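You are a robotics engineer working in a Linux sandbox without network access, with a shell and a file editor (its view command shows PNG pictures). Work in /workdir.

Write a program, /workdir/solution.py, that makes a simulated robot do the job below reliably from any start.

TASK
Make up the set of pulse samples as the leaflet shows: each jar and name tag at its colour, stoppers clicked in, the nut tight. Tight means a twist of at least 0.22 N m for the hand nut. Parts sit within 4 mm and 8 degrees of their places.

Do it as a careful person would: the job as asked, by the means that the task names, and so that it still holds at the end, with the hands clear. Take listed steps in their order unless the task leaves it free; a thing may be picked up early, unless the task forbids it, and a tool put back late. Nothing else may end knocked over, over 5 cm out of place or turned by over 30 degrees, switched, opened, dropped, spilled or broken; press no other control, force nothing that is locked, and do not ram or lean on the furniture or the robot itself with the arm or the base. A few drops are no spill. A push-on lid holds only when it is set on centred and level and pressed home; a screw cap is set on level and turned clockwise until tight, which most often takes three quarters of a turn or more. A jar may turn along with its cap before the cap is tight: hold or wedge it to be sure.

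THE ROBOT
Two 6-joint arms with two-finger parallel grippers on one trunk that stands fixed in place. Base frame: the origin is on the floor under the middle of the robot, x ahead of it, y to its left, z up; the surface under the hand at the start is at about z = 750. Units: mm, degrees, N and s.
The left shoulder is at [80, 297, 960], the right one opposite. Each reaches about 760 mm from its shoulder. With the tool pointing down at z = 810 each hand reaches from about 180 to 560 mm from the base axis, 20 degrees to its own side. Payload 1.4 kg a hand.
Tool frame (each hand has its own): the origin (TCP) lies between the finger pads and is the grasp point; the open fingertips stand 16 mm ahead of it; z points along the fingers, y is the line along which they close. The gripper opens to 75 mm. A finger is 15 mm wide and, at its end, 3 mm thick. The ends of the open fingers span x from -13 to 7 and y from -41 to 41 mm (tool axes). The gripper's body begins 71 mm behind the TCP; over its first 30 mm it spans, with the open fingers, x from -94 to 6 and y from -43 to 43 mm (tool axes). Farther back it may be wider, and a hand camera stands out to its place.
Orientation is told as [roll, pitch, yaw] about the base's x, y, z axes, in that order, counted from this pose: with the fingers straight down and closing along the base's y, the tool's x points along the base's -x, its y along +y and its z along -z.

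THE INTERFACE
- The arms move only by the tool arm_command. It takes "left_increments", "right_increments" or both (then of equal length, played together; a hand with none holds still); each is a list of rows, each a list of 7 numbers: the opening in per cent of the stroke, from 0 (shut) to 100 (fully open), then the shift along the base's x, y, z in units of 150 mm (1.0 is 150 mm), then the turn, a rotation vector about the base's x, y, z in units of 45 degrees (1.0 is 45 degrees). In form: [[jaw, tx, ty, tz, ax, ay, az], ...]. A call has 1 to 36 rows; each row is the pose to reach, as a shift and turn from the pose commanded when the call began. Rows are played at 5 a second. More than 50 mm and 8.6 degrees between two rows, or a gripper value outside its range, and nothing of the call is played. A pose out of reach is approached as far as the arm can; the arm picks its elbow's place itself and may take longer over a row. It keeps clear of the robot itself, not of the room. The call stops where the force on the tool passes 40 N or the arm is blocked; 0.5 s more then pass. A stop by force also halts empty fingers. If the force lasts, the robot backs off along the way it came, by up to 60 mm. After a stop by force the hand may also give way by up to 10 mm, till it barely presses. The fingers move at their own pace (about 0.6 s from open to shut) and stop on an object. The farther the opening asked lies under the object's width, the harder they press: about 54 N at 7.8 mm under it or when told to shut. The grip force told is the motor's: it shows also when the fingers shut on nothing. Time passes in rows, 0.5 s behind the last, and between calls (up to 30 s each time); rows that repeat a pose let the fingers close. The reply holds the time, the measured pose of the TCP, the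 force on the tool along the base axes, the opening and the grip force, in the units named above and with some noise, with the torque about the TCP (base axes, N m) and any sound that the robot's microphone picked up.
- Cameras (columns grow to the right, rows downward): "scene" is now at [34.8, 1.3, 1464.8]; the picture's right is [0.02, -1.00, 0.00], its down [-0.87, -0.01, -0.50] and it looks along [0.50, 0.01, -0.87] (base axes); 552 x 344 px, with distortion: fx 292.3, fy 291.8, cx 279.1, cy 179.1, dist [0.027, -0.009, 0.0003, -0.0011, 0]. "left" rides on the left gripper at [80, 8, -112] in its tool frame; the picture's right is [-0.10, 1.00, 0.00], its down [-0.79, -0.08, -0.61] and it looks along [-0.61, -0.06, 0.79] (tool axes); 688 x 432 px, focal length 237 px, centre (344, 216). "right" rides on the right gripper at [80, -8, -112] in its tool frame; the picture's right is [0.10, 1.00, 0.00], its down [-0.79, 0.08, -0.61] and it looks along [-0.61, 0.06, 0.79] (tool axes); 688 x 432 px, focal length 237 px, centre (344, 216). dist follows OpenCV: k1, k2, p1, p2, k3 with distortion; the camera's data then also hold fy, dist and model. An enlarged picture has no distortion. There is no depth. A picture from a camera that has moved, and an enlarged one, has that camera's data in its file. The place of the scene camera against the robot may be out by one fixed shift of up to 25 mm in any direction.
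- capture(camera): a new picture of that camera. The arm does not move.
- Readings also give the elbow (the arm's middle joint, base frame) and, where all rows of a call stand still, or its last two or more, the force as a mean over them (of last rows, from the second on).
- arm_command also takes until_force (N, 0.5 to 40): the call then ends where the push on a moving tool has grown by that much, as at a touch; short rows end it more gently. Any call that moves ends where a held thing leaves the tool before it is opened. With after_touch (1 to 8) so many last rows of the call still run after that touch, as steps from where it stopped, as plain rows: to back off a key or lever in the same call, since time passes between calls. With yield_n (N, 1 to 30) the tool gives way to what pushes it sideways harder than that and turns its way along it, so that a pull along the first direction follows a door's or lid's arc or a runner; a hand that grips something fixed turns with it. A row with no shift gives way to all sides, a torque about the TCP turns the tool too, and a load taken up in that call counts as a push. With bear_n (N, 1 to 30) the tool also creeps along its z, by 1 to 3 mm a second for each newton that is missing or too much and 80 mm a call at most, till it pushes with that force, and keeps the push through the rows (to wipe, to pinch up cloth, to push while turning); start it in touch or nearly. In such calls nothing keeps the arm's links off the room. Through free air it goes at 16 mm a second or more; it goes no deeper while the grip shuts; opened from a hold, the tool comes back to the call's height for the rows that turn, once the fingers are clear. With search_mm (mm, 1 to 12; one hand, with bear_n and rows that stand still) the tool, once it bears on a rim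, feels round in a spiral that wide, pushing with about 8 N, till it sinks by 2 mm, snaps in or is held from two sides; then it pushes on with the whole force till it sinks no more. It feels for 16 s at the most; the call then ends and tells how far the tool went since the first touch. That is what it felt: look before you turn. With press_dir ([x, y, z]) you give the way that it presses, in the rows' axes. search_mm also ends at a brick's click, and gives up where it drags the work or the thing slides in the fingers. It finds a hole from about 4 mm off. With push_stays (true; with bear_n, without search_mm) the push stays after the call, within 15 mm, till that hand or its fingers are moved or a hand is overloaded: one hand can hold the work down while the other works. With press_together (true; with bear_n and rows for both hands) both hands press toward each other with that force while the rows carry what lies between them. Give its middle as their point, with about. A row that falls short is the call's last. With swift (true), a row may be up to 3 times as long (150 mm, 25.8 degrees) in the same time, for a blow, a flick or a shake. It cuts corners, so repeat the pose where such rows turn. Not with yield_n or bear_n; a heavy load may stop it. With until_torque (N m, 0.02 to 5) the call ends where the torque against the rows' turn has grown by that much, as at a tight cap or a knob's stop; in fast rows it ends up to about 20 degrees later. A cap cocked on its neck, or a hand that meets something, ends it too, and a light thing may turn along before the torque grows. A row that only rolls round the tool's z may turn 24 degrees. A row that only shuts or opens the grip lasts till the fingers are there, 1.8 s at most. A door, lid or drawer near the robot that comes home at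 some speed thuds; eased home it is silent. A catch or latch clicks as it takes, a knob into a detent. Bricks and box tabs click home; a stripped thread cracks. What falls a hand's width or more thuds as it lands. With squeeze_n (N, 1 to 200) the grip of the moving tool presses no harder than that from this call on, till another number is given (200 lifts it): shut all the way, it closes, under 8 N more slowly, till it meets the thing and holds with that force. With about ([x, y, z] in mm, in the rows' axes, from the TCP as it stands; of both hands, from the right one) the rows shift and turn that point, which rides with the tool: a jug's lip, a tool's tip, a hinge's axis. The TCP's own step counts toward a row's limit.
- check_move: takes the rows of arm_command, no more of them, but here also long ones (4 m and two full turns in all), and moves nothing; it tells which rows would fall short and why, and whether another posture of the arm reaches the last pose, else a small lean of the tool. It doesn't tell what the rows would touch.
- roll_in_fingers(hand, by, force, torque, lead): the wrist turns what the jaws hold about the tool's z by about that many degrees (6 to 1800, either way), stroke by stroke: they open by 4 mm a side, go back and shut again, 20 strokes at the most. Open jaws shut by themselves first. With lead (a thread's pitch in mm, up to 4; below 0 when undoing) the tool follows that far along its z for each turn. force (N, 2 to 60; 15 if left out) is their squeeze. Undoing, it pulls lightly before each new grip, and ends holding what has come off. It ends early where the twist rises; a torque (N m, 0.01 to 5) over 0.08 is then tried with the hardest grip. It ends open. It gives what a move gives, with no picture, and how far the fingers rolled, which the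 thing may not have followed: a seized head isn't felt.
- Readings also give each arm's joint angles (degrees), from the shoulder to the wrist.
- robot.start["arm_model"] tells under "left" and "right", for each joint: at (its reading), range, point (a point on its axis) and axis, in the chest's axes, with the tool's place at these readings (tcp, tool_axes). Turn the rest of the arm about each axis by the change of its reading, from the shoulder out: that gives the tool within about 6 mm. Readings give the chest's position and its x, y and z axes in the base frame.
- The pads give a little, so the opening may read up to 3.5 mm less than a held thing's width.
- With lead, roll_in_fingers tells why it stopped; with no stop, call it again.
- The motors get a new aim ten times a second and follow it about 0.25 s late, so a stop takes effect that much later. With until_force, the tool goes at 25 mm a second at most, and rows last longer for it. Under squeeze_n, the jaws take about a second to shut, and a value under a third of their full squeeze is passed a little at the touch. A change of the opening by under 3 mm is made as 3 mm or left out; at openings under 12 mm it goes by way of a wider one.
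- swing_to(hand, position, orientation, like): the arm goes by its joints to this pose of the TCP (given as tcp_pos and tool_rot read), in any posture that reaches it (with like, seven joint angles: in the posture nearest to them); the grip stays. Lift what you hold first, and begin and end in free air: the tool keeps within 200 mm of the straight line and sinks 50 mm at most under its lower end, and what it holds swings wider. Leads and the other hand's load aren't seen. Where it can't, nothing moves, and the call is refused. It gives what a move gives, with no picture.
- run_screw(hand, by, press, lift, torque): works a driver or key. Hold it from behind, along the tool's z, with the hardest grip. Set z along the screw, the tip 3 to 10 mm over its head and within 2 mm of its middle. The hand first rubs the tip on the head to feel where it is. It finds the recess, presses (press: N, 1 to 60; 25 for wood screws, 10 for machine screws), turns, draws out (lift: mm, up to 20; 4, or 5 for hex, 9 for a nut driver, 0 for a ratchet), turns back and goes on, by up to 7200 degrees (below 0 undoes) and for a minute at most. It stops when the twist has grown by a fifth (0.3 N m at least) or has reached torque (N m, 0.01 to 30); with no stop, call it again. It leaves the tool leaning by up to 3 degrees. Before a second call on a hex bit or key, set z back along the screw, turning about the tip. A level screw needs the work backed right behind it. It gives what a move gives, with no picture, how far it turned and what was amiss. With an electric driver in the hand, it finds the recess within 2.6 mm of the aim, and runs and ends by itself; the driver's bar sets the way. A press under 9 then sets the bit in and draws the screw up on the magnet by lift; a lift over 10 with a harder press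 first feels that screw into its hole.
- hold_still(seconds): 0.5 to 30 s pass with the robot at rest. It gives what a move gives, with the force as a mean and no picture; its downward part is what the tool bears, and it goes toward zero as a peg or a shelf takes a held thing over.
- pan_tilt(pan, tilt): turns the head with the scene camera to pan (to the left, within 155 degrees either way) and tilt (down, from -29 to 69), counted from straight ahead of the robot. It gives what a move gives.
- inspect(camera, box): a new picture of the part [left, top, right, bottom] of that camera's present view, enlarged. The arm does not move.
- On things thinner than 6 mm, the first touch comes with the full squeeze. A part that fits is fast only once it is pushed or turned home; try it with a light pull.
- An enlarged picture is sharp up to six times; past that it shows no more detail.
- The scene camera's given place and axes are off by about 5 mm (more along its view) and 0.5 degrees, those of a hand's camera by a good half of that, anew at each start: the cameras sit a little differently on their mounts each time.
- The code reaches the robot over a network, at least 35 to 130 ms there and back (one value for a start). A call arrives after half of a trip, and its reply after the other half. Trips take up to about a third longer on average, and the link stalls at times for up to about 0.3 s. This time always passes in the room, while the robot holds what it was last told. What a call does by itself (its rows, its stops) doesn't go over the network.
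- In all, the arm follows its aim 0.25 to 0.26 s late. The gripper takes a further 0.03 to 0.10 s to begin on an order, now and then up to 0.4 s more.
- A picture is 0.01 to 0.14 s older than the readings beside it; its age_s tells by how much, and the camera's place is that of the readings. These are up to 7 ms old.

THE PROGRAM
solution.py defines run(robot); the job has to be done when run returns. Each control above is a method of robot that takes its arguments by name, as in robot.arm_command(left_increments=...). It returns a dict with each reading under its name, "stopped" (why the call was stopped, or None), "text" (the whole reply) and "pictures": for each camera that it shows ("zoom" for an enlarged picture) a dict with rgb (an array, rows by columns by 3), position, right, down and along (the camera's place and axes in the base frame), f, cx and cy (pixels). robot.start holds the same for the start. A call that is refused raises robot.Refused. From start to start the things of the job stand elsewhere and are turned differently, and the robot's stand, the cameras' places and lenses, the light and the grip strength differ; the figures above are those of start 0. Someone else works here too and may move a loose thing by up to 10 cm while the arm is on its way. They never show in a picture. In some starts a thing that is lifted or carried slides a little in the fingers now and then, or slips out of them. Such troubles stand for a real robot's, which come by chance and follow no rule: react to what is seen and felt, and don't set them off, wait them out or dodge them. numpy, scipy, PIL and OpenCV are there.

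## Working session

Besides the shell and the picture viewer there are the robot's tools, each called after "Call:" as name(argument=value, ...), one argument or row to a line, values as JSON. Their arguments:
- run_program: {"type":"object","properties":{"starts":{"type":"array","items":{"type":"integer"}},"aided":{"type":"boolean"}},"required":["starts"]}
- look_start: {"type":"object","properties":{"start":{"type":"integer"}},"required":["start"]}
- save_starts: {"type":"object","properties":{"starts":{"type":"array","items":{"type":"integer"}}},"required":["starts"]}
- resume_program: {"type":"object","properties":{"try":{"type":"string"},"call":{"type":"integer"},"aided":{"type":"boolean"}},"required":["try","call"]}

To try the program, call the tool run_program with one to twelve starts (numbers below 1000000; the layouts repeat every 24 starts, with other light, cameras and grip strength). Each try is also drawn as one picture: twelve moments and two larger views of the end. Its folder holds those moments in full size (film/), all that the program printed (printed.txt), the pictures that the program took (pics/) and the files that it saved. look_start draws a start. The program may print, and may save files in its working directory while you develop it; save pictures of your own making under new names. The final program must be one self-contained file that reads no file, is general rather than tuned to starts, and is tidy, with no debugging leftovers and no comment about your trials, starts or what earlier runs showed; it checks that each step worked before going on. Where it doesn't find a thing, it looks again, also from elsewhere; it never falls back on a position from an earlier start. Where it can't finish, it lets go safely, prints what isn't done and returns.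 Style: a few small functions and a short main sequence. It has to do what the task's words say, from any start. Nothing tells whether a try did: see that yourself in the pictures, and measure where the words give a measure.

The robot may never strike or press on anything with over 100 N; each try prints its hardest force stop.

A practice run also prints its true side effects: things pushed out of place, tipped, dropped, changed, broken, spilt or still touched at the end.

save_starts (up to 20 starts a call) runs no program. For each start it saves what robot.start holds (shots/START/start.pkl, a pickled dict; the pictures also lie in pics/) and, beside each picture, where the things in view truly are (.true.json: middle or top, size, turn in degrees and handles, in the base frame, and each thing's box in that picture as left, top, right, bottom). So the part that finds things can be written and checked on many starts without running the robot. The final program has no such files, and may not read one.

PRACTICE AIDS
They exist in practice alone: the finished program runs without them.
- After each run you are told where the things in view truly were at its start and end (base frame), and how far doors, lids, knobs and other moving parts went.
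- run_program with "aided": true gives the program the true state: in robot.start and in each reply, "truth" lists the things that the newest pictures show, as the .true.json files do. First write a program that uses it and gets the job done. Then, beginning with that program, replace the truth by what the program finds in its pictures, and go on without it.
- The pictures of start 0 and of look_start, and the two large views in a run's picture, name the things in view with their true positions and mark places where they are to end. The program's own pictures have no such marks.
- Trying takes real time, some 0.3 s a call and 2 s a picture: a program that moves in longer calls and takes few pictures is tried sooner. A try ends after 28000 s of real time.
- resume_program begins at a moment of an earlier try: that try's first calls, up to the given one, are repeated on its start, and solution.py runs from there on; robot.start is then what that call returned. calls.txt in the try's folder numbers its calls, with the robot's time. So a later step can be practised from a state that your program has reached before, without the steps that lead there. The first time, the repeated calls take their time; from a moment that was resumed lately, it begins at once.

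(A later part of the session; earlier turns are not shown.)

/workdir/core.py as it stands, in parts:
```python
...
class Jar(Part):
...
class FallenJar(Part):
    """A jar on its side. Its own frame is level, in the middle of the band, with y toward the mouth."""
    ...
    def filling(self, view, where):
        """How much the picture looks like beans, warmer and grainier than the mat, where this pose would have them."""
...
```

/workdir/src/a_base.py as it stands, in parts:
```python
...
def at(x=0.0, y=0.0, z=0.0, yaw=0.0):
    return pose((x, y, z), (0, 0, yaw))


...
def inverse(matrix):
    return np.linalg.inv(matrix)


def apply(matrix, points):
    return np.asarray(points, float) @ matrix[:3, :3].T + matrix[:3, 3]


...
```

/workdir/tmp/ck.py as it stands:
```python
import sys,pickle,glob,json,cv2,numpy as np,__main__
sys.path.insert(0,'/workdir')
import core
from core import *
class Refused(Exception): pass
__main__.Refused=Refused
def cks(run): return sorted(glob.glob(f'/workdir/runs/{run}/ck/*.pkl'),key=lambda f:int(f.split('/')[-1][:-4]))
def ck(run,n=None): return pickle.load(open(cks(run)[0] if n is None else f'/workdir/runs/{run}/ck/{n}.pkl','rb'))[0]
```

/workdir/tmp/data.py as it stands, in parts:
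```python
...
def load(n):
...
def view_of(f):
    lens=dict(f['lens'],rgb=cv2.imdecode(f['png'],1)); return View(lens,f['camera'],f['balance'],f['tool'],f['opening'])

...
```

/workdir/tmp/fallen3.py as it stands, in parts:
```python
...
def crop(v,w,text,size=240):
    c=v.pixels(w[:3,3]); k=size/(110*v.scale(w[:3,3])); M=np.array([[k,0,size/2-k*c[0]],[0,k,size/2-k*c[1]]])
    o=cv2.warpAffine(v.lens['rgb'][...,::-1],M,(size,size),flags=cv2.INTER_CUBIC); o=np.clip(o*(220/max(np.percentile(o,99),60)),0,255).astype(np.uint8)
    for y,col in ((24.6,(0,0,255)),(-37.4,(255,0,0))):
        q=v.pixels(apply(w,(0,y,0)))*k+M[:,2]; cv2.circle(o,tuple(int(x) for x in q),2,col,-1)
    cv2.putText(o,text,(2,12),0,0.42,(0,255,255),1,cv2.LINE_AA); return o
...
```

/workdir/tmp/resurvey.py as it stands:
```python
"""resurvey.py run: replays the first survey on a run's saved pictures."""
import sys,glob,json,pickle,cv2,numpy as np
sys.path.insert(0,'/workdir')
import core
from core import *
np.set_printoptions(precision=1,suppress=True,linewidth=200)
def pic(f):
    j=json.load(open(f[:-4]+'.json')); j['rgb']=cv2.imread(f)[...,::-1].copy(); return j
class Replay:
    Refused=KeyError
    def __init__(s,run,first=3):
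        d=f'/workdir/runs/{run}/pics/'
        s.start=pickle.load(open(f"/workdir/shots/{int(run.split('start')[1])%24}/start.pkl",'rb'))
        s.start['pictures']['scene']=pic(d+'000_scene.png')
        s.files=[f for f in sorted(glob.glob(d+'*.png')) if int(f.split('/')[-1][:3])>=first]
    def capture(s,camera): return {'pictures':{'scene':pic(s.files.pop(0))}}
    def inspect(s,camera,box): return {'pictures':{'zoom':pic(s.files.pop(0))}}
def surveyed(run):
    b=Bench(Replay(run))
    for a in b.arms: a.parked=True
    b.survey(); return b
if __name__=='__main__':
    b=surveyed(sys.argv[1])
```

```bash
cd /workdir && cat dev.py tmp/sol_full.py tmp/fallen5.py tmp/fallen6.py tmp/lay_summ.py; ls tmp | head -150; ls
```

```text
"""Dev harness: logs replies and draws every fit."""
import os,sys,pickle,time,cv2,numpy as np
import core
from core import *
from mont import mont
np.set_printoptions(precision=2,suppress=True,linewidth=200)
_f=[None]
def DEBUG(*a):
    if _f[0] is None: _f[0]=open('log.txt','w')
    print(*a,file=_f[0],flush=True)
core.DEBUG=DEBUG
LOG=[]; SHOTS=[]; FITS=[]; N=[0]
class Spy:
    def __init__(s,r): s.r=r; s.start=r.start; s.Refused=r.Refused; s.truth=None
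    def __getattr__(s,n):
        f=getattr(s.r,n)
        def g(**k):
            N[0]+=1
            rep=f(**k)
            LOG.append((N[0],n,k,{a:b for a,b in rep.items() if a not in('pictures','truth')}))
            if rep.get('truth'): s.truth=rep['truth']
            t=rep.get('text','')
            snd=[l for l in t.splitlines() if 'sound' in l.lower() or 'heard' in l.lower()]
            if rep.get('stopped') or snd: DEBUG(f'   [{N[0]}] {n} stopped={rep.get("stopped")} {snd}')
            return rep
        return g
def overlay(v,p,w,held,text,size=300):
    mm={'Jar':44,'Stopper':28,'Nut':28,'Tag':34,'Bar':110,'Post':22}.get(type(p).__name__,30)
    im=v.lens['rgb'][...,::-1]
    c=v.pixels(apply(w,(0,0,p.height/2))); s=v.scale(w[:3,3]); k=size/(2*mm*s)
    M=np.array([[k,0,size/2-k*c[0]],[0,k,size/2-k*c[1]]]); o=cv2.warpAffine(im,M,(size,size),flags=cv2.INTER_CUBIC)
    o=np.clip(o*(220/max(np.percentile(o,99),60)),0,255).astype(np.uint8)
    px,n,seen=drawn(v,p.outline(apply(inverse(w),v.eye),True,held),w)
    for q,ok in zip(px*k+M[:,2],seen):
        if ok and np.abs(q).max()<2000: cv2.circle(o,tuple(int(round(x*8)) for x in q),5,(255,0,255),-1,cv2.LINE_AA,3)
    cv2.putText(o,text,(2,12),0,0.42,(0,255,255),1,cv2.LINE_AA); return o
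_locate=Part.locate
def locate(self,view,g,spread,poses,held=False):
    w,s=_locate(self,view,g,spread,poses,held)
    d=inverse(g)@w
    DEBUG(f'   [{N[0]}] {"held" if held else "see"} {self.name}: {s:.2f} d{d[:3,3]} r{rotvec(d)/DEG}')
    SHOTS.append(overlay(view,self,w,held,f'{N[0]} {s:.2f} {d[:3,3].round(1)}'))
    lens={a:b for a,b in view.lens.items() if a!='rgb'}
    FITS.append(dict(n=N[0],cls=type(self).__name__,colour=self.colour,lens=lens,png=cv2.imencode('.png',view.lens['rgb'])[1],camera=view.camera,tool=view.tool,opening=view.opening,
                     balance=(view.image-log_colour(view.lens)).mean((0,1)),guess=g,where=w,held=held,score=s,spread=spread))
    return w,s
Part.locate=locate
def finish(bench=None):
    for i in range(0,len(SHOTS),24): mont(f'fits{i//24}.png',SHOTS[i:i+24],6,1)
    pickle.dump((LOG,FITS),open('log.pkl','wb'))
def guarded(job):
    def run(robot):
        robot=Spy(robot); t=time.time()
        try: job(robot)
        finally: finish(); print(f'real {time.time()-t:.0f}s calls {N[0]}')
    return run

def checkpoint(b, **extra):
    """Pickles the bench at the present call."""
    r=b.robot; holders=[b,b.head,*b.arms]
    for h in holders: h.robot=None
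    start=dict(r.start); start.pop('truth',None)
    start['pictures']={k:{**v,'rgb':np.broadcast_to(np.uint8(0),v['rgb'].shape[:2])[...,None][:,:,:0]} for k,v in start['pictures'].items()}
    os.makedirs('ck',exist_ok=True); pickle.dump((b,start,extra),open(f'ck/{N[0]}.pkl','wb'))
    for h in holders: h.robot=r
def restore(robot, path):
    b,start,extra=pickle.load(open(path,'rb'))
    N[0]=int(os.path.basename(path).split('.')[0]); robot.start=start
    for h in [b,b.head,*b.arms]: h.robot=robot
    return b,extra

_persist=core.persist
def persist(bench,step,*a):
    r=_persist(bench,step,*a); checkpoint(bench); DEBUG(f'CHECKPOINT {N[0]} t={LOG[-1][3].get("time")}'); return r
core.persist=persist
def last_look(robot,bench=None):
    robot.inspect(camera='scene',box=[170,110,382,242])
@guarded
def full(robot):
    core.run(robot); last_look(robot)
def resumed(path):
    @guarded
    def run(robot):
        b,_=restore(robot,path)
        try: core.assemble(b)
        except Trouble as e: print('gave up',e)
        for a in b.arms: a.park()
        last_look(robot)
    return run

def topple(b,part,turn=55,yaw=0,height=22):
    """Practice: drops a part tilted, so that it ends on its side."""
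    arm,grip,start,_=plan(b,part)
    pick(b,arm,part,grip,start)
    t=arm.tool(); spot=free_spot(b,min(start[0,3],470),start[1,3])
    if distances(b.solids(part),start[None,:3,3]*[1,1,0]).min()>60: spot=start
    h=arm.heading(spot[:3,3])+yaw*DEG
    tilt=np.arccos(-t[2,2])
    up=pointing(spot[:3,3]+(0,0,part.waist+height),h,tilt)
    travel(b,arm,up)
    arm.move(pointing(spot[:3,3]+(0,0,part.waist+height),h,tilt+turn*DEG*(1 if tilt<18*DEG else -1)),pace=15)
    arm.part,arm.held=None,np.eye(4); arm.open_to(75); arm.move(raised(arm.tool(),90),pace=15); arm.jaw=0
    part.pose=None
def lay(names,upto=1):
    @guarded
    def run(robot):
        b=Bench(robot); core.persist(b,prepare)
        for k,n in enumerate(names):
            p=[p for p in b.parts if p.name.startswith(n)][0]
            try: topple(b,p,yaw=(0,30,-30)[k%3])
            except Trouble as e: DEBUG('topple',e)
            b.survey()
        checkpoint(b); DEBUG('LAID',N[0])
        try:
            for parts in (b.jars,b.stoppers,b.tags)[:upto]:
                todo=[p for p in parts if any(p.name.startswith(n) for n in names)] if upto==1 else parts
                while not all(p.done for p in todo): core.persist(b,fit_next,todo)
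        except Trouble as e: print('gave up',e)
        for a in b.arms: a.park()
        last_look(robot)
    return run

def only(pick_parts,tight=False):
    """Practice: fits only some of the parts."""
    @guarded
    def run(robot):
        b=Bench(robot); core.persist(b,prepare)
        try:
            for parts in pick_parts(b):
                while not all(p.done for p in parts): core.persist(b,fit_next,parts)
            if tight: core.persist(b,tighten)
        except Trouble as e: print('gave up',e)
        for a in b.arms: a.park()
    return run
import sys; sys.path.insert(0,'/workdir')
from dev import full as run
from fallen3 import *
np.set_printoptions(precision=3)
for n,c,v,w in cases:
    f=FallenJar(Jar('',c,at()))
    def warm(w):
        x,_,z=apply(inverse(w),v.eye); A=np.arctan2(z,x)+span(48,8)*DEG
        s=v.sample(v.pixels(apply(w,[[(18*np.cos(a),y,18*np.sin(a)) for a in A] for y in range(-32,-19,2)])))-shade('mat')
        return np.median(s@[1,-1,0])
    a,b=f.filling(v,w),f.filling(v,w@at(yaw=np.pi))
    print(f'{n:9}{c:7} {a:.3f} {b:.3f} diff {a-b:.3f}   warm {warm(w):.3f} {warm(w@at(yaw=np.pi)):.3f}')
from fallen3 import *
np.set_printoptions(precision=3)
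ims=[]
for d in sorted(glob.glob('/workdir/runs/057_start*')):
    LOG,F=pickle.load(open(d+'/log.pkl','rb'))
    for f in F:
        if f['cls']=='FallenJar' and not f['held'] and f['score']>0.55 and f['colour'] not in('green',):
            v=view_of(f); w=f['where']; p=FallenJar(Jar('',f['colour'],at()))
            a,b=p.filling(v,w),p.filling(v,w@at(yaw=np.pi))
            if a-b<0.09: ims.append(crop(v,w,f"{d[-3:]}:{f['n']} {a:.2f} {b:.2f}"))
            print(d[-3:],f['n'],f['colour'],f'{a:.2f} {b:.2f}',end=' | ')
while len(ims)%6: ims.append(0*ims[0])
cv2.imwrite('/workdir/tmp/a.png',np.vstack([np.hstack(ims[i:i+6]) for i in range(0,len(ims),6)]))
import sys,re
for d in sys.argv[1:]:
    print('==',d); last={}
    for l in open(d+'/log.txt'):
        l=l.rstrip().replace('np.float64','').replace('array','')
        m=re.match(r'\s+search (.*jar) ([\d.]+) (.*)',l)
        if m and 'stopper' not in l:
            nums=[round(float(x)) for x in re.findall(r'-?\d+\.?\d*',m[3])]
            key=(m[1]); val=(round(float(m[2]),1),[n//4 for n in nums[:2]])
            if last.get(key)!=val and key in last or 'fallen' in key and last.get(key)!=val: print('   ?',m[1],m[2],nums[:2]+nums[3:])
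            last[key]=val
        elif re.match(r'\S.* (left|right) tilt',l): print(re.sub(r'\.\d+','',re.sub(r' +',' ',l)))
        elif re.search(r'(see|held) .*: ',l) and 'stopped' not in l: print('     ',re.sub(r'(\.\d)\d+(?=[ \]])',r'\1',re.sub(r' +',' ',l)).split(' r[')[0])
        elif re.search('FAILED|LAID|topple|stopped=',l) and 'None' not in l: print('  ',l[:110])
        elif 'at grip' in l: print('     ',l.strip())
Jar.png
Stopper.png
Tag.png
Z.pkl
__pycache__
a.png
a.py
a.txt
all.png
arms.pkl
b.png
b.txt
band.pkl
band.py
band2.py
bandtest.py
barfit.py
bargrip.py
barplan.py
barplan2.py
bp.py
bun.pkl
bun.py
bun2.pkl
bun2.py
bun3.py
c0.txt
c1.txt
cal.py
cal2.py
cal3.py
cal4.py
cal5.py
calls.py
ck.py
collect1.py
collect2.py
core_027.py
core_028.py
cover.py
data.py
depth.py
dims.py
e50.py
e51.py
e52.py
ed.py
fall1.png
fall1.py
fallen1.py
fallen2.py
fallen3.py
fallen4.py
fallen5.py
fallen6.py
fallen_fits.pkl
fallen_scene.pkl
final.py
final_032.py
final_035.py
final_049.py
final_050.py
final_052.py
final_056.py
final_test.py
fits.pkl
fits.py
heldtag.py
hid.png
hid.py
holderline.py
homes.py
joints.py
la.py
lay_summ.py
log8.pkl
m.png
nutdim.py
nutdim2.py
o.png
obs.pkl
one.py
p0.txt
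p1.txt
p2.txt
p2a.txt
p2b.txt
pathclear.py
plantest.py
pr.py
pr2.py
pt_a.txt
pt_a0.txt
pt_a1.txt
pt_b.txt
pt_b0.txt
pt_b1.txt
r12.py
r12b.py
r12c.py
r18.py
r243.py
r269.py
r269b.py
replay.py
resurvey.py
s0.png
s13.png
s_new.txt
s_old.txt
show_survey.py
showfit.py
slide.py
slide2.py
slide3.py
slow.py
sol_012.py
sol_018.py
sol_full.py
src_020
src_026
src_027
src_028
src_030
statea.pkl
stateb.pkl
still.py
sweep.py
sweeptest.py
t.png
t1.png
t1.py
t10.py
t2.py
t3.py
t4.py
t5.py
t6.py
t7.py
t8.py
t9.py
tagvar.py
two.py
v.png
w.png
x206.py
__pycache__
build.sh
core.py
dev.py
final.py
kin.py
mont.py
pics
runs
shots
solution.py
src
start0
summ.py
tiles.py
tmp
vis.py
```

```bash
cd /workdir/tmp && cat fallen3.py && cat ed.py && cat ../build.sh && ls ../runs | tail -30 && python3 fallen5.py
```

```text
import sys; sys.path.insert(0,'/workdir'); sys.path.insert(0,'/workdir/tmp')
from data import *
from resurvey import pic
from ck import ck
cases=[]
for run,first,c,lens,cam,bal,w in pickle.load(open('/workdir/tmp/fallen_scene.pkl','rb')):
    if c=='black': continue
    if run=='056_start289': w=w@at(yaw=np.pi)
    cases.append((f'{run[-3:]}:{first}',c,View(lens,cam,bal),w))
for f in pickle.load(open('/workdir/tmp/fallen_fits.pkl','rb')):
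    if f['score']>0.7: cases.append((f"{f['run'][-3:]}:{f['n']}",f['colour'],view_of(f),f['where']))
for run,n,c,w in (('056_start289',246,'green',at(570,360,772.5,198*DEG)),('056_start289',253,'green',at(570,360,772.5,198*DEG))):
    p=pic(f'/workdir/runs/{run}/pics/{n}_zoom.png'); v=View(p,camera_pose(p),balance_of(p)); f=FallenJar(Jar('',c,at()))
    poses=around(w,span(30,2),span(30,2),span(10,5),[(0,0,t*DEG) for t in (-6,0,6)])
    w,s=f.locate(v,w,(20,20,8,3,3,8),poses); print(s); cases.append((f'{run[-3:]}:{n}',c,v,w))
def crop(v,w,text,size=240):
    c=v.pixels(w[:3,3]); k=size/(110*v.scale(w[:3,3])); M=np.array([[k,0,size/2-k*c[0]],[0,k,size/2-k*c[1]]])
    o=cv2.warpAffine(v.lens['rgb'][...,::-1],M,(size,size),flags=cv2.INTER_CUBIC); o=np.clip(o*(220/max(np.percentile(o,99),60)),0,255).astype(np.uint8)
    for y,col in ((24.6,(0,0,255)),(-37.4,(255,0,0))):
        q=v.pixels(apply(w,(0,y,0)))*k+M[:,2]; cv2.circle(o,tuple(int(x) for x in q),2,col,-1)
    cv2.putText(o,text,(2,12),0,0.42,(0,255,255),1,cv2.LINE_AA); return o
if __name__=='__main__':
    ims=[crop(v,w,n) for n,c,v,w in cases]
    while len(ims)%6: ims.append(0*ims[0])
    cv2.imwrite('/workdir/tmp/a.png',np.vstack([np.hstack(ims[i:i+6]) for i in range(0,len(ims),6)]))
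def sub(f,a,b):
    f='/workdir/src/'+f
    t=open(f).read(); assert t.count(a)==1,(f,a,t.count(a)); open(f,'w').write(t.replace(a,b))
#!/bin/bash
cd /workdir; cat src/*.py > core.py
052_start276
052_start277
052_start279
053_start269
054_start269
055_start270
056_start280
056_start281
056_start282
056_start283
056_start284
056_start285
056_start286
056_start287
056_start288
056_start289
056_start290
056_start291
057_start292
057_start293
057_start294
057_start295
057_start296
057_start297
057_start298
057_start299
057_start300
057_start301
057_start302
057_start303
1.0
1.0
289:199  green   0.203 0.122 diff 0.081   warm 0.096 0.046
285:172  white   0.304 0.187 diff 0.116   warm 0.150 0.099
286:91   red     0.183 0.143 diff 0.040   warm 0.235 0.075
266:92   white   0.310 0.097 diff 0.213   warm 0.140 0.040
270:175  green   0.208 0.019 diff 0.189   warm 0.099 -0.012
279:196  green   0.164 0.020 diff 0.144   warm 0.099 -0.006
243:171  green   0.186 0.135 diff 0.051   warm 0.102 0.077
243:237  green   0.190 0.139 diff 0.051   warm 0.097 0.075
179:112  white   0.332 0.091 diff 0.241   warm 0.139 0.036
179:172  white   0.394 0.219 diff 0.175   warm 0.141 0.336
179:174  white   0.294 0.265 diff 0.030   warm 0.139 0.211
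179:183  white   0.267 0.078 diff 0.190   warm 0.142 0.010
179:185  white   0.354 0.063 diff 0.291   warm 0.143 0.008
179:188  white   0.386 0.099 diff 0.287   warm 0.144 0.017
266:186  white   0.354 0.135 diff 0.219   warm 0.150 0.031
266:189  white   0.382 0.172 diff 0.210   warm 0.150 0.029
270:227  green   0.229 0.060 diff 0.169   warm 0.098 -0.004
270:230  green   0.232 0.108 diff 0.124   warm 0.096 0.001
279:176  green   0.229 0.052 diff 0.176   warm 0.096 0.006
279:180  green   0.252 0.138 diff 0.114   warm 0.095 0.012
289:246  green   0.201 0.079 diff 0.122   warm 0.080 -0.003
289:253  green   0.182 0.078 diff 0.104   warm 0.080 -0.008
```

```bash
cd /workdir/tmp && cat > fallen7.py <<'E'
from fallen3 import *
C=[(n,c,v,w) for n,c,v,w in cases]
seen=set()
for d in sorted(glob.glob('/workdir/runs/057_start*')):
    LOG,F=pickle.load(open(d+'/log.pkl','rb'))
    for f in F:
        if f['cls']=='FallenJar' and not f['held'] and f['score']>0.55:
            key=(d,f['colour'],tuple((f['camera'][:3,3]/25).round()))
            if key in seen: continue
            seen.add(key); C.append((f"{d[-3:]}:{f['n']}",f['colour'],view_of(f),f['where']))
print(len(C))
if __name__=='__main__':
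    ims=[crop(v,w,f'{i} {n} {np.degrees(np.arcsin(apply(inverse(w),v.eye)[1]/np.linalg.norm(v.eye-w[:3,3]))):.0f}',200) for i,(n,c,v,w) in enumerate(C)][22:]
    while len(ims)%8: ims.append(0*ims[0])
    cv2.imwrite('/workdir/tmp/a.png',np.vstack([np.hstack(ims[i:i+8]) for i in range(0,len(ims),8)]))
E
python3 fallen7.py
```

```text
1.0
1.0
78
```

View /workdir/tmp/a.png

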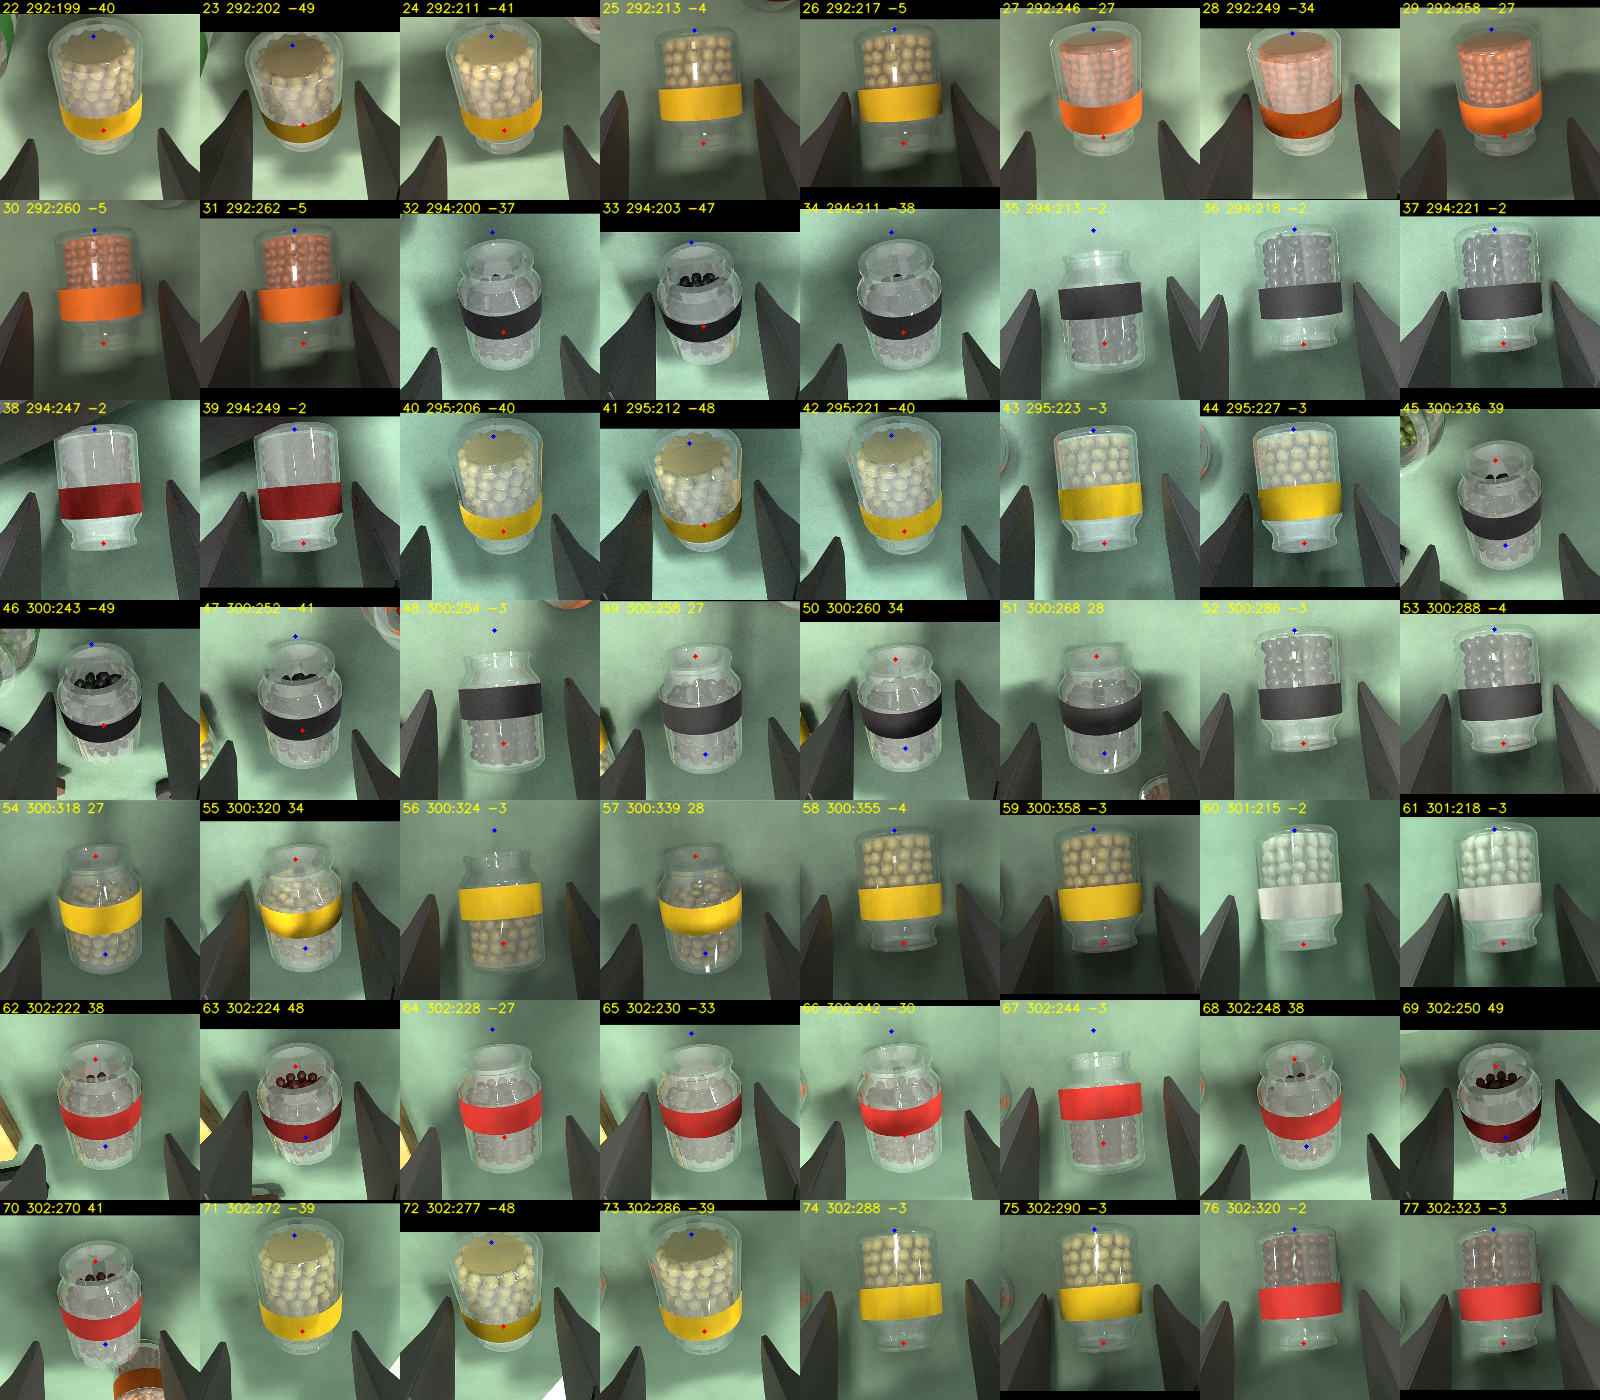

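```bash
cd /workdir/tmp && cat > fallen8.py <<'E'
from fallen7 import *
wrong={32,33,34,35,46,47,48,56,64,65,66,67}
R=[]
for i,(n,c,v,w) in enumerate(C):
    if i in wrong: w=w@at(yaw=np.pi)
    p=FallenJar(Jar('',c,at())); ang=np.degrees(np.arcsin(apply(inverse(w),v.eye)[1]/np.linalg.norm(v.eye-w[:3,3])))
    R.append((ang,i,c,np.linalg.norm(v.eye-w[:3,3])>400,p.filling(v,w),p.filling(v,w@at(yaw=np.pi))))
for r in sorted(R): print(f'{r[0]:4.0f} {r[1]:2} {r[2]:6} {"S" if r[3] else " "} {r[4]:.2f} {r[5]:.2f} {r[4]-r[5]:+.2f}',end=' |\n' if sorted(R).index(r)%3==2 else ' |')
E
python3 fallen8.py; cd ..; for d in runs/057_start29[2-9] runs/057_start30*; do python3 tmp/lay_summ.py $d | grep -v "at grip" | cut -c1-110 | head -0; done; python3 tmp/lay_summ.py runs/057_start300 runs/057_start302 | grep -v "at grip" | cut -c1-120
```

```text
1.0
1.0
78
 -49 23 yellow   0.25 0.07 +0.18 | -48 41 yellow   0.23 0.10 +0.13 | -48 72 yellow   0.25 0.04 +0.21 |
 -48 10 white    0.29 0.26 +0.03 | -41 24 yellow   0.29 0.12 +0.17 | -40 22 yellow   0.28 0.04 +0.24 |
 -40 40 yellow   0.25 0.06 +0.19 | -40 42 yellow   0.24 0.08 +0.16 | -39 71 yellow   0.27 0.03 +0.25 |
 -39 11 white    0.27 0.08 +0.19 | -39 73 yellow   0.30 0.03 +0.27 | -38  9 white    0.39 0.22 +0.17 |
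 -34 28 orange   0.23 0.05 +0.18 | -27 29 orange   0.28 0.08 +0.20 | -27  4 green  S 0.21 0.02 +0.19 |
 -27 27 orange   0.23 0.05 +0.18 | -19  5 green  S 0.16 0.02 +0.14 |  -5 31 orange   0.26 0.18 +0.08 |
  -5 26 yellow   0.29 0.15 +0.14 |  -5 30 orange   0.27 0.12 +0.15 |  -4 25 yellow   0.30 0.12 +0.18 |
  -4 53 black    0.21 0.15 +0.06 |  -4 58 yellow   0.30 0.12 +0.18 |  -4 12 white    0.35 0.06 +0.29 |
  -3 19 green    0.25 0.14 +0.11 |  -3 59 yellow   0.30 0.18 +0.12 |  -3 52 black    0.21 0.08 +0.13 |
  -3 13 white    0.39 0.10 +0.29 |  -3 74 yellow   0.31 0.06 +0.25 |  -3 77 red      0.24 0.16 +0.07 |
  -3 17 green    0.23 0.11 +0.12 |  -3 75 yellow   0.34 0.09 +0.25 |  -3 43 yellow   0.24 0.09 +0.16 |
  -3 18 green    0.23 0.05 +0.18 |  -3 44 yellow   0.24 0.12 +0.12 |  -3 61 white    0.28 0.10 +0.17 |
  -2 15 white    0.38 0.17 +0.21 |  -2 39 red      0.17 0.11 +0.06 |  -2 37 black    0.22 0.12 +0.09 |
  -2 76 red      0.24 0.11 +0.13 |  -2 38 red      0.17 0.08 +0.09 |  -2 60 white    0.27 0.07 +0.20 |
  -2 36 black    0.21 0.09 +0.12 |  -2 14 white    0.35 0.14 +0.22 |  -1 16 green    0.23 0.06 +0.17 |
   1 20 green    0.20 0.08 +0.12 |   2 21 green    0.18 0.08 +0.10 |   2 35 black    0.19 0.06 +0.13 |
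   3 56 yellow   0.23 0.06 +0.17 |   3 67 red      0.18 0.06 +0.12 |   3 48 black    0.19 0.09 +0.10 |
   9  0 green  S 0.20 0.12 +0.08 |  13  8 white  S 0.33 0.09 +0.24 |  14  3 white  S 0.31 0.10 +0.21 |
  23  6 green  S 0.19 0.13 +0.05 |  23  2 red    S 0.18 0.14 +0.04 |  23  7 green  S 0.19 0.14 +0.05 |
  27 49 black    0.18 0.17 +0.00 |  27 64 red      0.18 0.18 +0.01 |  27 54 yellow   0.24 0.16 +0.08 |
  28 57 yellow   0.25 0.15 +0.09 |  28 51 black    0.18 0.15 +0.03 |  30 66 red      0.19 0.21 -0.01 |
  31  1 white  S 0.30 0.19 +0.12 |  33 65 red      0.18 0.19 -0.01 |  34 55 yellow   0.18 0.23 -0.05 |
  34 50 black    0.20 0.18 +0.01 |  37 32 black    0.19 0.21 -0.02 |  38 68 red      0.19 0.21 -0.02 |
  38 34 black    0.19 0.21 -0.02 |  38 62 red      0.19 0.21 -0.02 |  39 45 black    0.18 0.22 -0.04 |
  41 70 red      0.21 0.22 -0.02 |  41 47 black    0.20 0.25 -0.05 |  47 33 black    0.17 0.27 -0.10 |
  48 63 red      0.19 0.24 -0.06 |  49 69 red      0.20 0.27 -0.06 |  49 46 black    0.23 0.26 -0.03 |
== runs/057_start300
   ? black jar 0.54 [568, 235]
       [65] see white jar: 0.8 d[-1.2 0.5 1.2]
       [70] see white jar: 0.8 d[ 0.5 0.5 -0.6]
   topple the right arm cannot reach [305. 189. 807.]
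   ? black jar 0.55 [568, 235]
   ? white jar 0.0 []
   ? fallen white jar 0.26 [665, -82, 69]
       [87] see yellow jar: 0.9 d[-0.8 1.2 1. ]
       [90] see yellow jar: 0.9 d[ 0.0 -0.6 -0.9]
   ? yellow jar 0.23 [428, 324]
   ? fallen yellow jar 0.82 [404, 314, 123]
       [110] see black jar: 0.9 d[0.5 1.2 0.6 ]
       [113] see black jar: 0.9 d[-0.1 0.1 -1.0]
   ? yellow jar 0.25 [424, 329]
   ? fallen yellow jar 0.81 [405, 311, 123]
   ? black jar 0.35 [705, 177]
   ? white jar 0.18 [538, 264]
   LAID 131
   ? white jar 0.57 [484, -495]
white jar right tilt 15 [ 483 -494 750. ] -> [ 452 -184 757]
       [152] see white jar: 0.2 d[ 5.5 -0.3 -1.8]
   FAILED the white jar is not where it was
       [154] held white jar: 0.3 d[-0.0 -0.1 -0.3]
       [154] held white jar: 0.8 d[-0.4 -0.1 1.5]
       [163] held white jar: 0.8 d[-0.0 -0.0 0.0]
   ? yellow jar 0.24 [427, 324]
   ? black jar 0.36 [705, 177]
   ? white jar 0.31 [484, -494]
   ? fallen white jar 0.36 [488, -498, 45]
white jar right tilt 15 [ 484 -493 750. ] -> [ 452 -184 757]
       [199] see white jar: 0.9 d[ 0.8 -2.5 1.4]
       [202] see white jar: 0.8 d[-0.0 -0.2 -0.8]
       [206] held white jar: 0.9 d[0.0 0.0 1.2]
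       [215] see white jar: 0.8 d[-1.9 -0.4 1.8]
black jar left tilt 44 [705 177 750. ] -> [298. 0. 750.]
       [220] see black jar: 0.2 d[5.9 4.0 2.3]
   FAILED the black jar is not where it was
   ? yellow jar 0.23 [428, 322]
   ? black jar 0.29 [704, 177]
   ? fallen black jar 0.69 [555, 243, 53]
fallen black jar left tilt 15 [554 242 772 ] -> [346. 372. 772]
       [236] see fallen black jar: 0.9 d[1.5 0.8 0.8]
fallen black jar left tilt 15 [554 244 773] -> [346. 372. 772]
       [240] see fallen black jar: 0.9 d[ 0.2 -0.0 0.0]
       [243] see fallen black jar: 1.0 d[-0.7 -0.3 -0.6]
       [247] held fallen black jar: 0.4 d[-0.2 -0.0 0.0]
       [247] held fallen black jar: 0.9 d[-0.2 1.4 0.7]
       [252] see fallen black jar: 0.9 d[-3.0 1.3 2.1]
fallen black jar left tilt 30 [345 375 774] -> [478. 428. 787]
       [254] see fallen black jar: 1.0 d[ 0.3 1.7 -0.3]
fallen black jar left tilt 0 [347 375 774] -> [306. 280. 772]
       [258] see fallen black jar: 0.9 d[-0.1 1.5 0.1]
       [260] see fallen black jar: 0.9 d[-0.0 0.2 -0.3]
       [264] held fallen black jar: 0.4 d[ 0.0 -0.0 -0.2]
       [264] held fallen black jar: 0.9 d[ 0.0 -2.0 -0.0]
       [268] see fallen black jar: 0.9 d[-0.6 -1.7 1.9 ]
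fallen black jar left tilt 30 [306 281 774 ] -> [478. 428. 787]
      [270] swing_to stopped=stopped (left hand): the arm was blocked (hand on the robot's body); the commanded p
   FAILED a move of the left arm fell short: out of reach
   ? green jar 0.68 [480, 250]
   ? fallen black jar 0.75 [308, 282, 180]
fallen black jar left tilt 30 [308 282 772 ] -> [478. 428. 787]
       [286] see fallen black jar: 1.0 d[0.7 0.8 2.4]
       [288] see fallen black jar: 1.0 d[ 0.2 0.2 -0.6]
       [293] held fallen black jar: 0.4 d[ 0.0 0.0 -0.8]
       [293] held fallen black jar: 0.9 d[-0.0 -1.9 0.6]
       [297] see black jar: 0.9 d[ 1.8 3.6 -0.5]
black jar left tilt 15 [478 432 749] -> [454 113 757]
       [299] see black jar: 0.9 d[ 2.2 -0.9 1.9]
       [302] see black jar: 0.9 d[ 0.3 -0.8 -0.0]
       [306] held black jar: 0.9 d[0.8 0.0 0.4]
       [316] see black jar: 0.9 d[0.3 1.9 1.9 ]
fallen yellow jar left tilt 0 [404 311 772 ] -> [346. 372. 772]
       [318] see fallen yellow jar: 1.0 d[0.1 0.9 0.9]
       [320] see fallen yellow jar: 0.9 d[ 0.8 -0.2 -0.7 ]
fallen yellow jar left tilt 30 [403 311 772] -> [478. 428. 787]
       [324] see fallen yellow jar: 1.0 d[0.6 0.8 0.8]
fallen yellow jar left tilt 0 [404 311 773] -> [346. 372. 772]
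       [328] see fallen yellow jar: 1.0 d[ 0.4 0.7 -0.1]
       [331] see fallen yellow jar: 0.9 d[-0.0 0.3 -0.6]
       [335] held fallen yellow jar: 0.9 d[ 0.1 -1.4 0.4]
       [339] see fallen yellow jar: 1.0 d[-0.6 -0.4 2.1]
fallen yellow jar left tilt 30 [346 372 774] -> [478. 428. 787]
   FAILED the left arm cannot reach [347. 367. 848.]
   ? green jar 0.68 [479, 250]
   ? yellow jar 0.2 [343, 365]
   ? fallen yellow jar 0.86 [348, 373, 180]
fallen yellow jar left tilt 30 [348 373 772 ] -> [478. 428. 787]
       [355] see fallen yellow jar: 1.0 d[0.1 0.6 1.8]
       [358] see fallen yellow jar: 1.0 d[ 0.1 -0.0 -0.2]
       [363] held fallen yellow jar: 0.5 d[ 0.0 0.4 -0.4]
       [363] held fallen yellow jar: 1.0 d[-0.0 -1.6 0.6]
       [367] see yellow jar: 0.7 d[ 0.3 -0.4 -0.5]
yellow jar left tilt 15 [478 427 749] -> [298. 0. 750.]
       [369] see yellow jar: 0.9 d[ 1.9 -0.3 1.9]
       [372] see yellow jar: 0.9 d[-0.0 0.3 -0.7]
       [376] held yellow jar: 0.8 d[0.6 0.1 0.9]
       [380] see yellow jar: 0.9 d[ 0.8 -1.0 1.5]
yellow jar right tilt 15 [297 -1 751] -> [ 452 -118 757]
       [385] see yellow jar: 0.9 d[-0.9 0.2 -0.7]
       [387] see yellow jar: 0.9 d[ 0.0 -1.0 -0.9]
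       [391] held yellow jar: 0.9 d[-0. -0.0 0.8]
       [396] see yellow jar: 0.9 d[-1.5 -1.4 2.3]
== runs/057_start302
       [65] see red jar: 0.9 d[-2.2 1.4 0.8]
       [68] see red jar: 0.9 d[ 0.5 0.6 -1.4]
   ? red jar 0.26 [479, 273]
   ? fallen red jar 0.84 [456, 272, 85]
   ? black jar 0.57 [525, 359]
       [89] see green jar: 0.9 d[1.0 3.0 0.8]
       [91] see green jar: 0.9 d[-0.3 -0.1 -1.3]
   topple the left arm cannot reach [573. 290. 807.]
   ? green jar 0.0 []
   ? fallen green jar 0.0 []
       [108] see yellow jar: 0.8 d[0.5 6.1 0.8]
       [117] see yellow jar: 0.2 d[-2.7 -2.0 -1.3]
       [125] see yellow jar: 0.3 d[-5.0 -1.8 -0.1]
       [134] see yellow jar: 0.2 d[-6.3 -1.6 0.4]
   topple the fingers do not get down round the yellow jar
   ? yellow jar 0.28 [555, 488]
   ? fallen yellow jar 0.74 [528, 480, -72]
   ? black jar 0.56 [525, 360]
   LAID 146
   ? green jar 0.29 [511, 570]
green jar left tilt 20 [510 569 750. ] -> [465 36 757]
       [167] see green jar: 0.3 d[9.0 0.1 0.2]
   FAILED the green jar is not where it was
       [169] held green jar: 0.8 d[0.1 0.0 0.3]
   ? green jar 0.32 [511, 563]
   ? fallen green jar 0.26 [491, 541, -69]
   ? yellow jar 0.31 [556, 481]
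green jar left tilt 20 [510 562 750. ] -> [465 36 757]
       [186] see green jar: 0.9 d[1.7 5.8 2.1]
       [189] see green jar: 0.9 d[-0.7 0.6 -1.0]
       [194] held green jar: 0.8 d[0.8 0.0 0.0]
       [204] see green jar: 0.8 d[-0.8 0.7 0.9]
yellow jar left tilt 25 [555 480 750. ] -> [466 -63 757]
       [206] see yellow jar: 0.1 d[-0.5 -1.6 -0.1]
   FAILED the yellow jar is not where it was
fallen red jar left tilt 15 [456 272 772 ] -> [310. 388. 772]
       [222] see fallen red jar: 0.9 d[1.6 1.9 0.9]
       [224] see fallen red jar: 0.9 d[-0.2 -0.0 -1.0]
fallen red jar left tilt 0 [454 273 772] -> [310. 388. 772]
       [228] see fallen red jar: 1.0 d[-0.2 1.3 1.3]
       [230] see fallen red jar: 0.9 d[ 0.2 -0.2 -1.0]
       [234] held fallen red jar: 0.9 d[-0.0 2. -1.7]
       [242] see fallen red jar: 1.0 d[0.1 0.9 0.6]
fallen red jar left tilt 30 [310 388 773] -> [450. 412. 787]
       [244] see fallen red jar: 1.0 d[0.4 2.0 0.9]
fallen red jar left tilt 15 [311 390 774 ] -> [358. 260. 772]
       [248] see fallen red jar: 0.9 d[ 0.5 2.3 -0.1]
       [250] see fallen red jar: 1.0 d[-0.2 0.3 -1.0]
fallen red jar left tilt 30 [310 388 772 ] -> [450. 412. 787]
       [254] see fallen red jar: 1.0 d[0.1 2.6 1.1]
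fallen red jar left tilt 15 [311 390 774] -> [358. 260. 772]
       [258] see fallen red jar: 0.9 d[ 0.1 2.6 -0.0]
       [262] see fallen red jar: 0.9 d[-0.1 -0.3 -1.4]
       [266] held fallen red jar: 0.9 d[ 0.0 -0.8 -0.8]
       [270] see fallen red jar: 0.9 d[-0.8 0.5 0.2]
fallen yellow jar left tilt 15 [528 480 772 ] -> [310. 388. 772]
       [272] see fallen yellow jar: 0.9 d[-4.9 2.7 1.9]
       [277] see fallen yellow jar: 0.9 d[ 1.0 -0.5 -1.2]
       [282] held fallen yellow jar: 0.9 d[-0.1 0.6 0. ]
       [286] see fallen yellow jar: 1.0 d[0.1 3.1 0.5]
fallen yellow jar left tilt 30 [311 390 773] -> [478. 428. 787]
       [288] see fallen yellow jar: 1.0 d[1.2 0.8 0.3]
       [290] see fallen yellow jar: 1.0 d[-0.5 -0.1 -0.6]
       [295] held fallen yellow jar: 0.9 d[-0.2 -0.6 0.6]
       [299] see yellow jar: 0.8 d[-1.7 1.0 -3.5]
yellow jar left tilt 25 [476 428 746] -> [466 -63 757]
       [301] see yellow jar: 0.9 d[ 0.8 -1.5 4.1]
       [303] see yellow jar: 0.9 d[ 0.1 -0.4 -1.1]
       [308] held yellow jar: 0.8 d[ 0.7 0.2 -0.1]
       [317] see yellow jar: 0.7 d[1.4 2.8 1.7]
fallen red jar left tilt 30 [358 259 772] -> [478. 428. 787]
       [320] see fallen red jar: 1.0 d[-2.7 -0.1 0.4 ]
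       [323] see fallen red jar: 1.0 d[-0.1 0.2 -0.3]
       [328] held fallen red jar: 0.9 d[-0.1 0.4 -0.1 ]
       [332] see red jar: 0.8 d[-0.7 -0.5 -3.5]
red jar left tilt 15 [477 427 746] -> [464 102 757]
       [334] see red jar: 0.9 d[ 1.9 -0.2 4.5]
       [336] see red jar: 0.9 d[ 0.1 -1.0 -0.7]
       [340] held red jar: 0.9 d[ 0.5 -0.0 -0.2 ]
       [348] see red jar: 0.9 d[0.0 1.1 0.8]
```

```bash
cd /workdir && cat tmp/calls.py; python3 tmp/calls.py 057_start300 264 273 left | cut -c1-260; python3 tmp/calls.py 057_start300 337 342 left | cut -c1-260; ls runs/057_start300/ck
```

```text
import sys,pickle,numpy as np
np.set_printoptions(precision=1,suppress=True,linewidth=200)
LOG,F=pickle.load(open(f'/workdir/runs/{sys.argv[1]}/log.pkl','rb'))
a,b=map(int,sys.argv[2:4]); side=sys.argv[4] if len(sys.argv)>4 else 'left'
for n,name,k,r in LOG:
    if a<=n<=b:
        rows=k.get(side+'_increments')
        print(n,name,len(rows) if rows else '', {x:y for x,y in k.items() if 'incr' not in x and x not in('like',)}, 't',r.get('time'),r.get(side+'_tcp_pos'),r.get(side+'_tool_rot'),'F',r.get(side+'_force'),'w',r.get(side+'_width'),'g',r.get(side+'_grasp_force'),r.get('heard') or '',(r.get('stopped') or '')[:60])
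        if rows and r.get('stopped'): print(np.array(rows)[:10]*[1,150,150,150,45,45,45])
264 inspect  {'camera': 'left', 'box': [172, 88, 516, 304]} t None None None F None w None g None  
265 arm_command 7 {} t 486.3 [311.4, 276.0, 783.1] [-2.8, -1.0, 89.8] F [1.1, 1.9, 9.5] w 44.0 g 52.8  
266 arm_command 4 {} t 487.8 [311.0, 276.9, 781.7] [-2.8, -1.0, 90.0] F [0.2, 0.3, -1.1] w 58.8 g 0.0  
267 arm_command 8 {} t 490.0 [311.4, 278.0, 820.6] [-2.9, -1.1, 90.2] F [-1.2, 0.0, -4.6] w 58.8 g 0.1  
268 inspect  {'camera': 'left', 'box': [224, 103, 470, 257]} t None None None F None w None g None  
269 arm_command 36 {} t 498.6 [191.9, 277.9, 872.0] [-10.0, -27.5, 87.5] F [1.3, 1.8, -3.9] w 58.8 g 0.1  
270 swing_to  {'hand': 'left', 'position': [191.89995137877446, 277.89993771375134, 872.0003294089154], 'orientation': [-10.004413178605343, -27.57695580168986, 87.52255639166472]} t 499.5 [192.4, 277.6, 871.9] [-10.2, -27.4, 87.7] F [0.5, 0.1, -0.1] w 58.8 g 
271 arm_command 4 {} t 500.9 [192.5, 277.4, 871.9] [-10.2, -27.4, 87.7] F [0.6, 0.8, -1.4] w 58.8 g 0.1  
272 arm_command 9 {} t 503.5 [187.6, 278.1, 910.9] [-10.8, -27.2, 86.4] F [0.6, 1.1, -3.8] w 58.8 g 0.1  
273 arm_command 1 {} t 504.3 [190.6, 277.3, 927.3] [-12.7, -26.4, 87.2] F [-2.3, -1.3, -3.2] w 58.8 g 0.0  
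337 arm_command 4 {} t 656.0 [349.5, 375.2, 781.2] [-1.5, -1.8, 89.4] F [0.7, 0.2, -1.3] w 58.8 g 0.1  
338 arm_command 7 {} t 658.0 [349.1, 374.6, 819.2] [-1.5, -1.8, 89.4] F [-1.0, -0.6, -3.0] w 58.8 g 0.1  
339 inspect  {'camera': 'left', 'box': [224, 104, 470, 258]} t None None None F None w None g None  
340 arm_command 4 {} t 660.3 [349.1, 374.2, 818.8] [-1.4, -1.8, 89.4] F [-0.4, 0.5, -1.0] w 58.8 g 0.2  
341 arm_command 7 {} t 662.3 [347.8, 374.1, 857.6] [-1.5, -1.8, 89.4] F [-0.5, -0.9, -3.9] w 58.8 g 0.0  
342 arm_command 3 {} t 663.5 [350.9, 374.9, 923.3] [-2.8, -2.3, 89.5] F [0.2, 0.2, -3.3] w 58.8 g 0.0  
131.pkl
215.pkl
316.pkl
396.pkl
62.pkl
```

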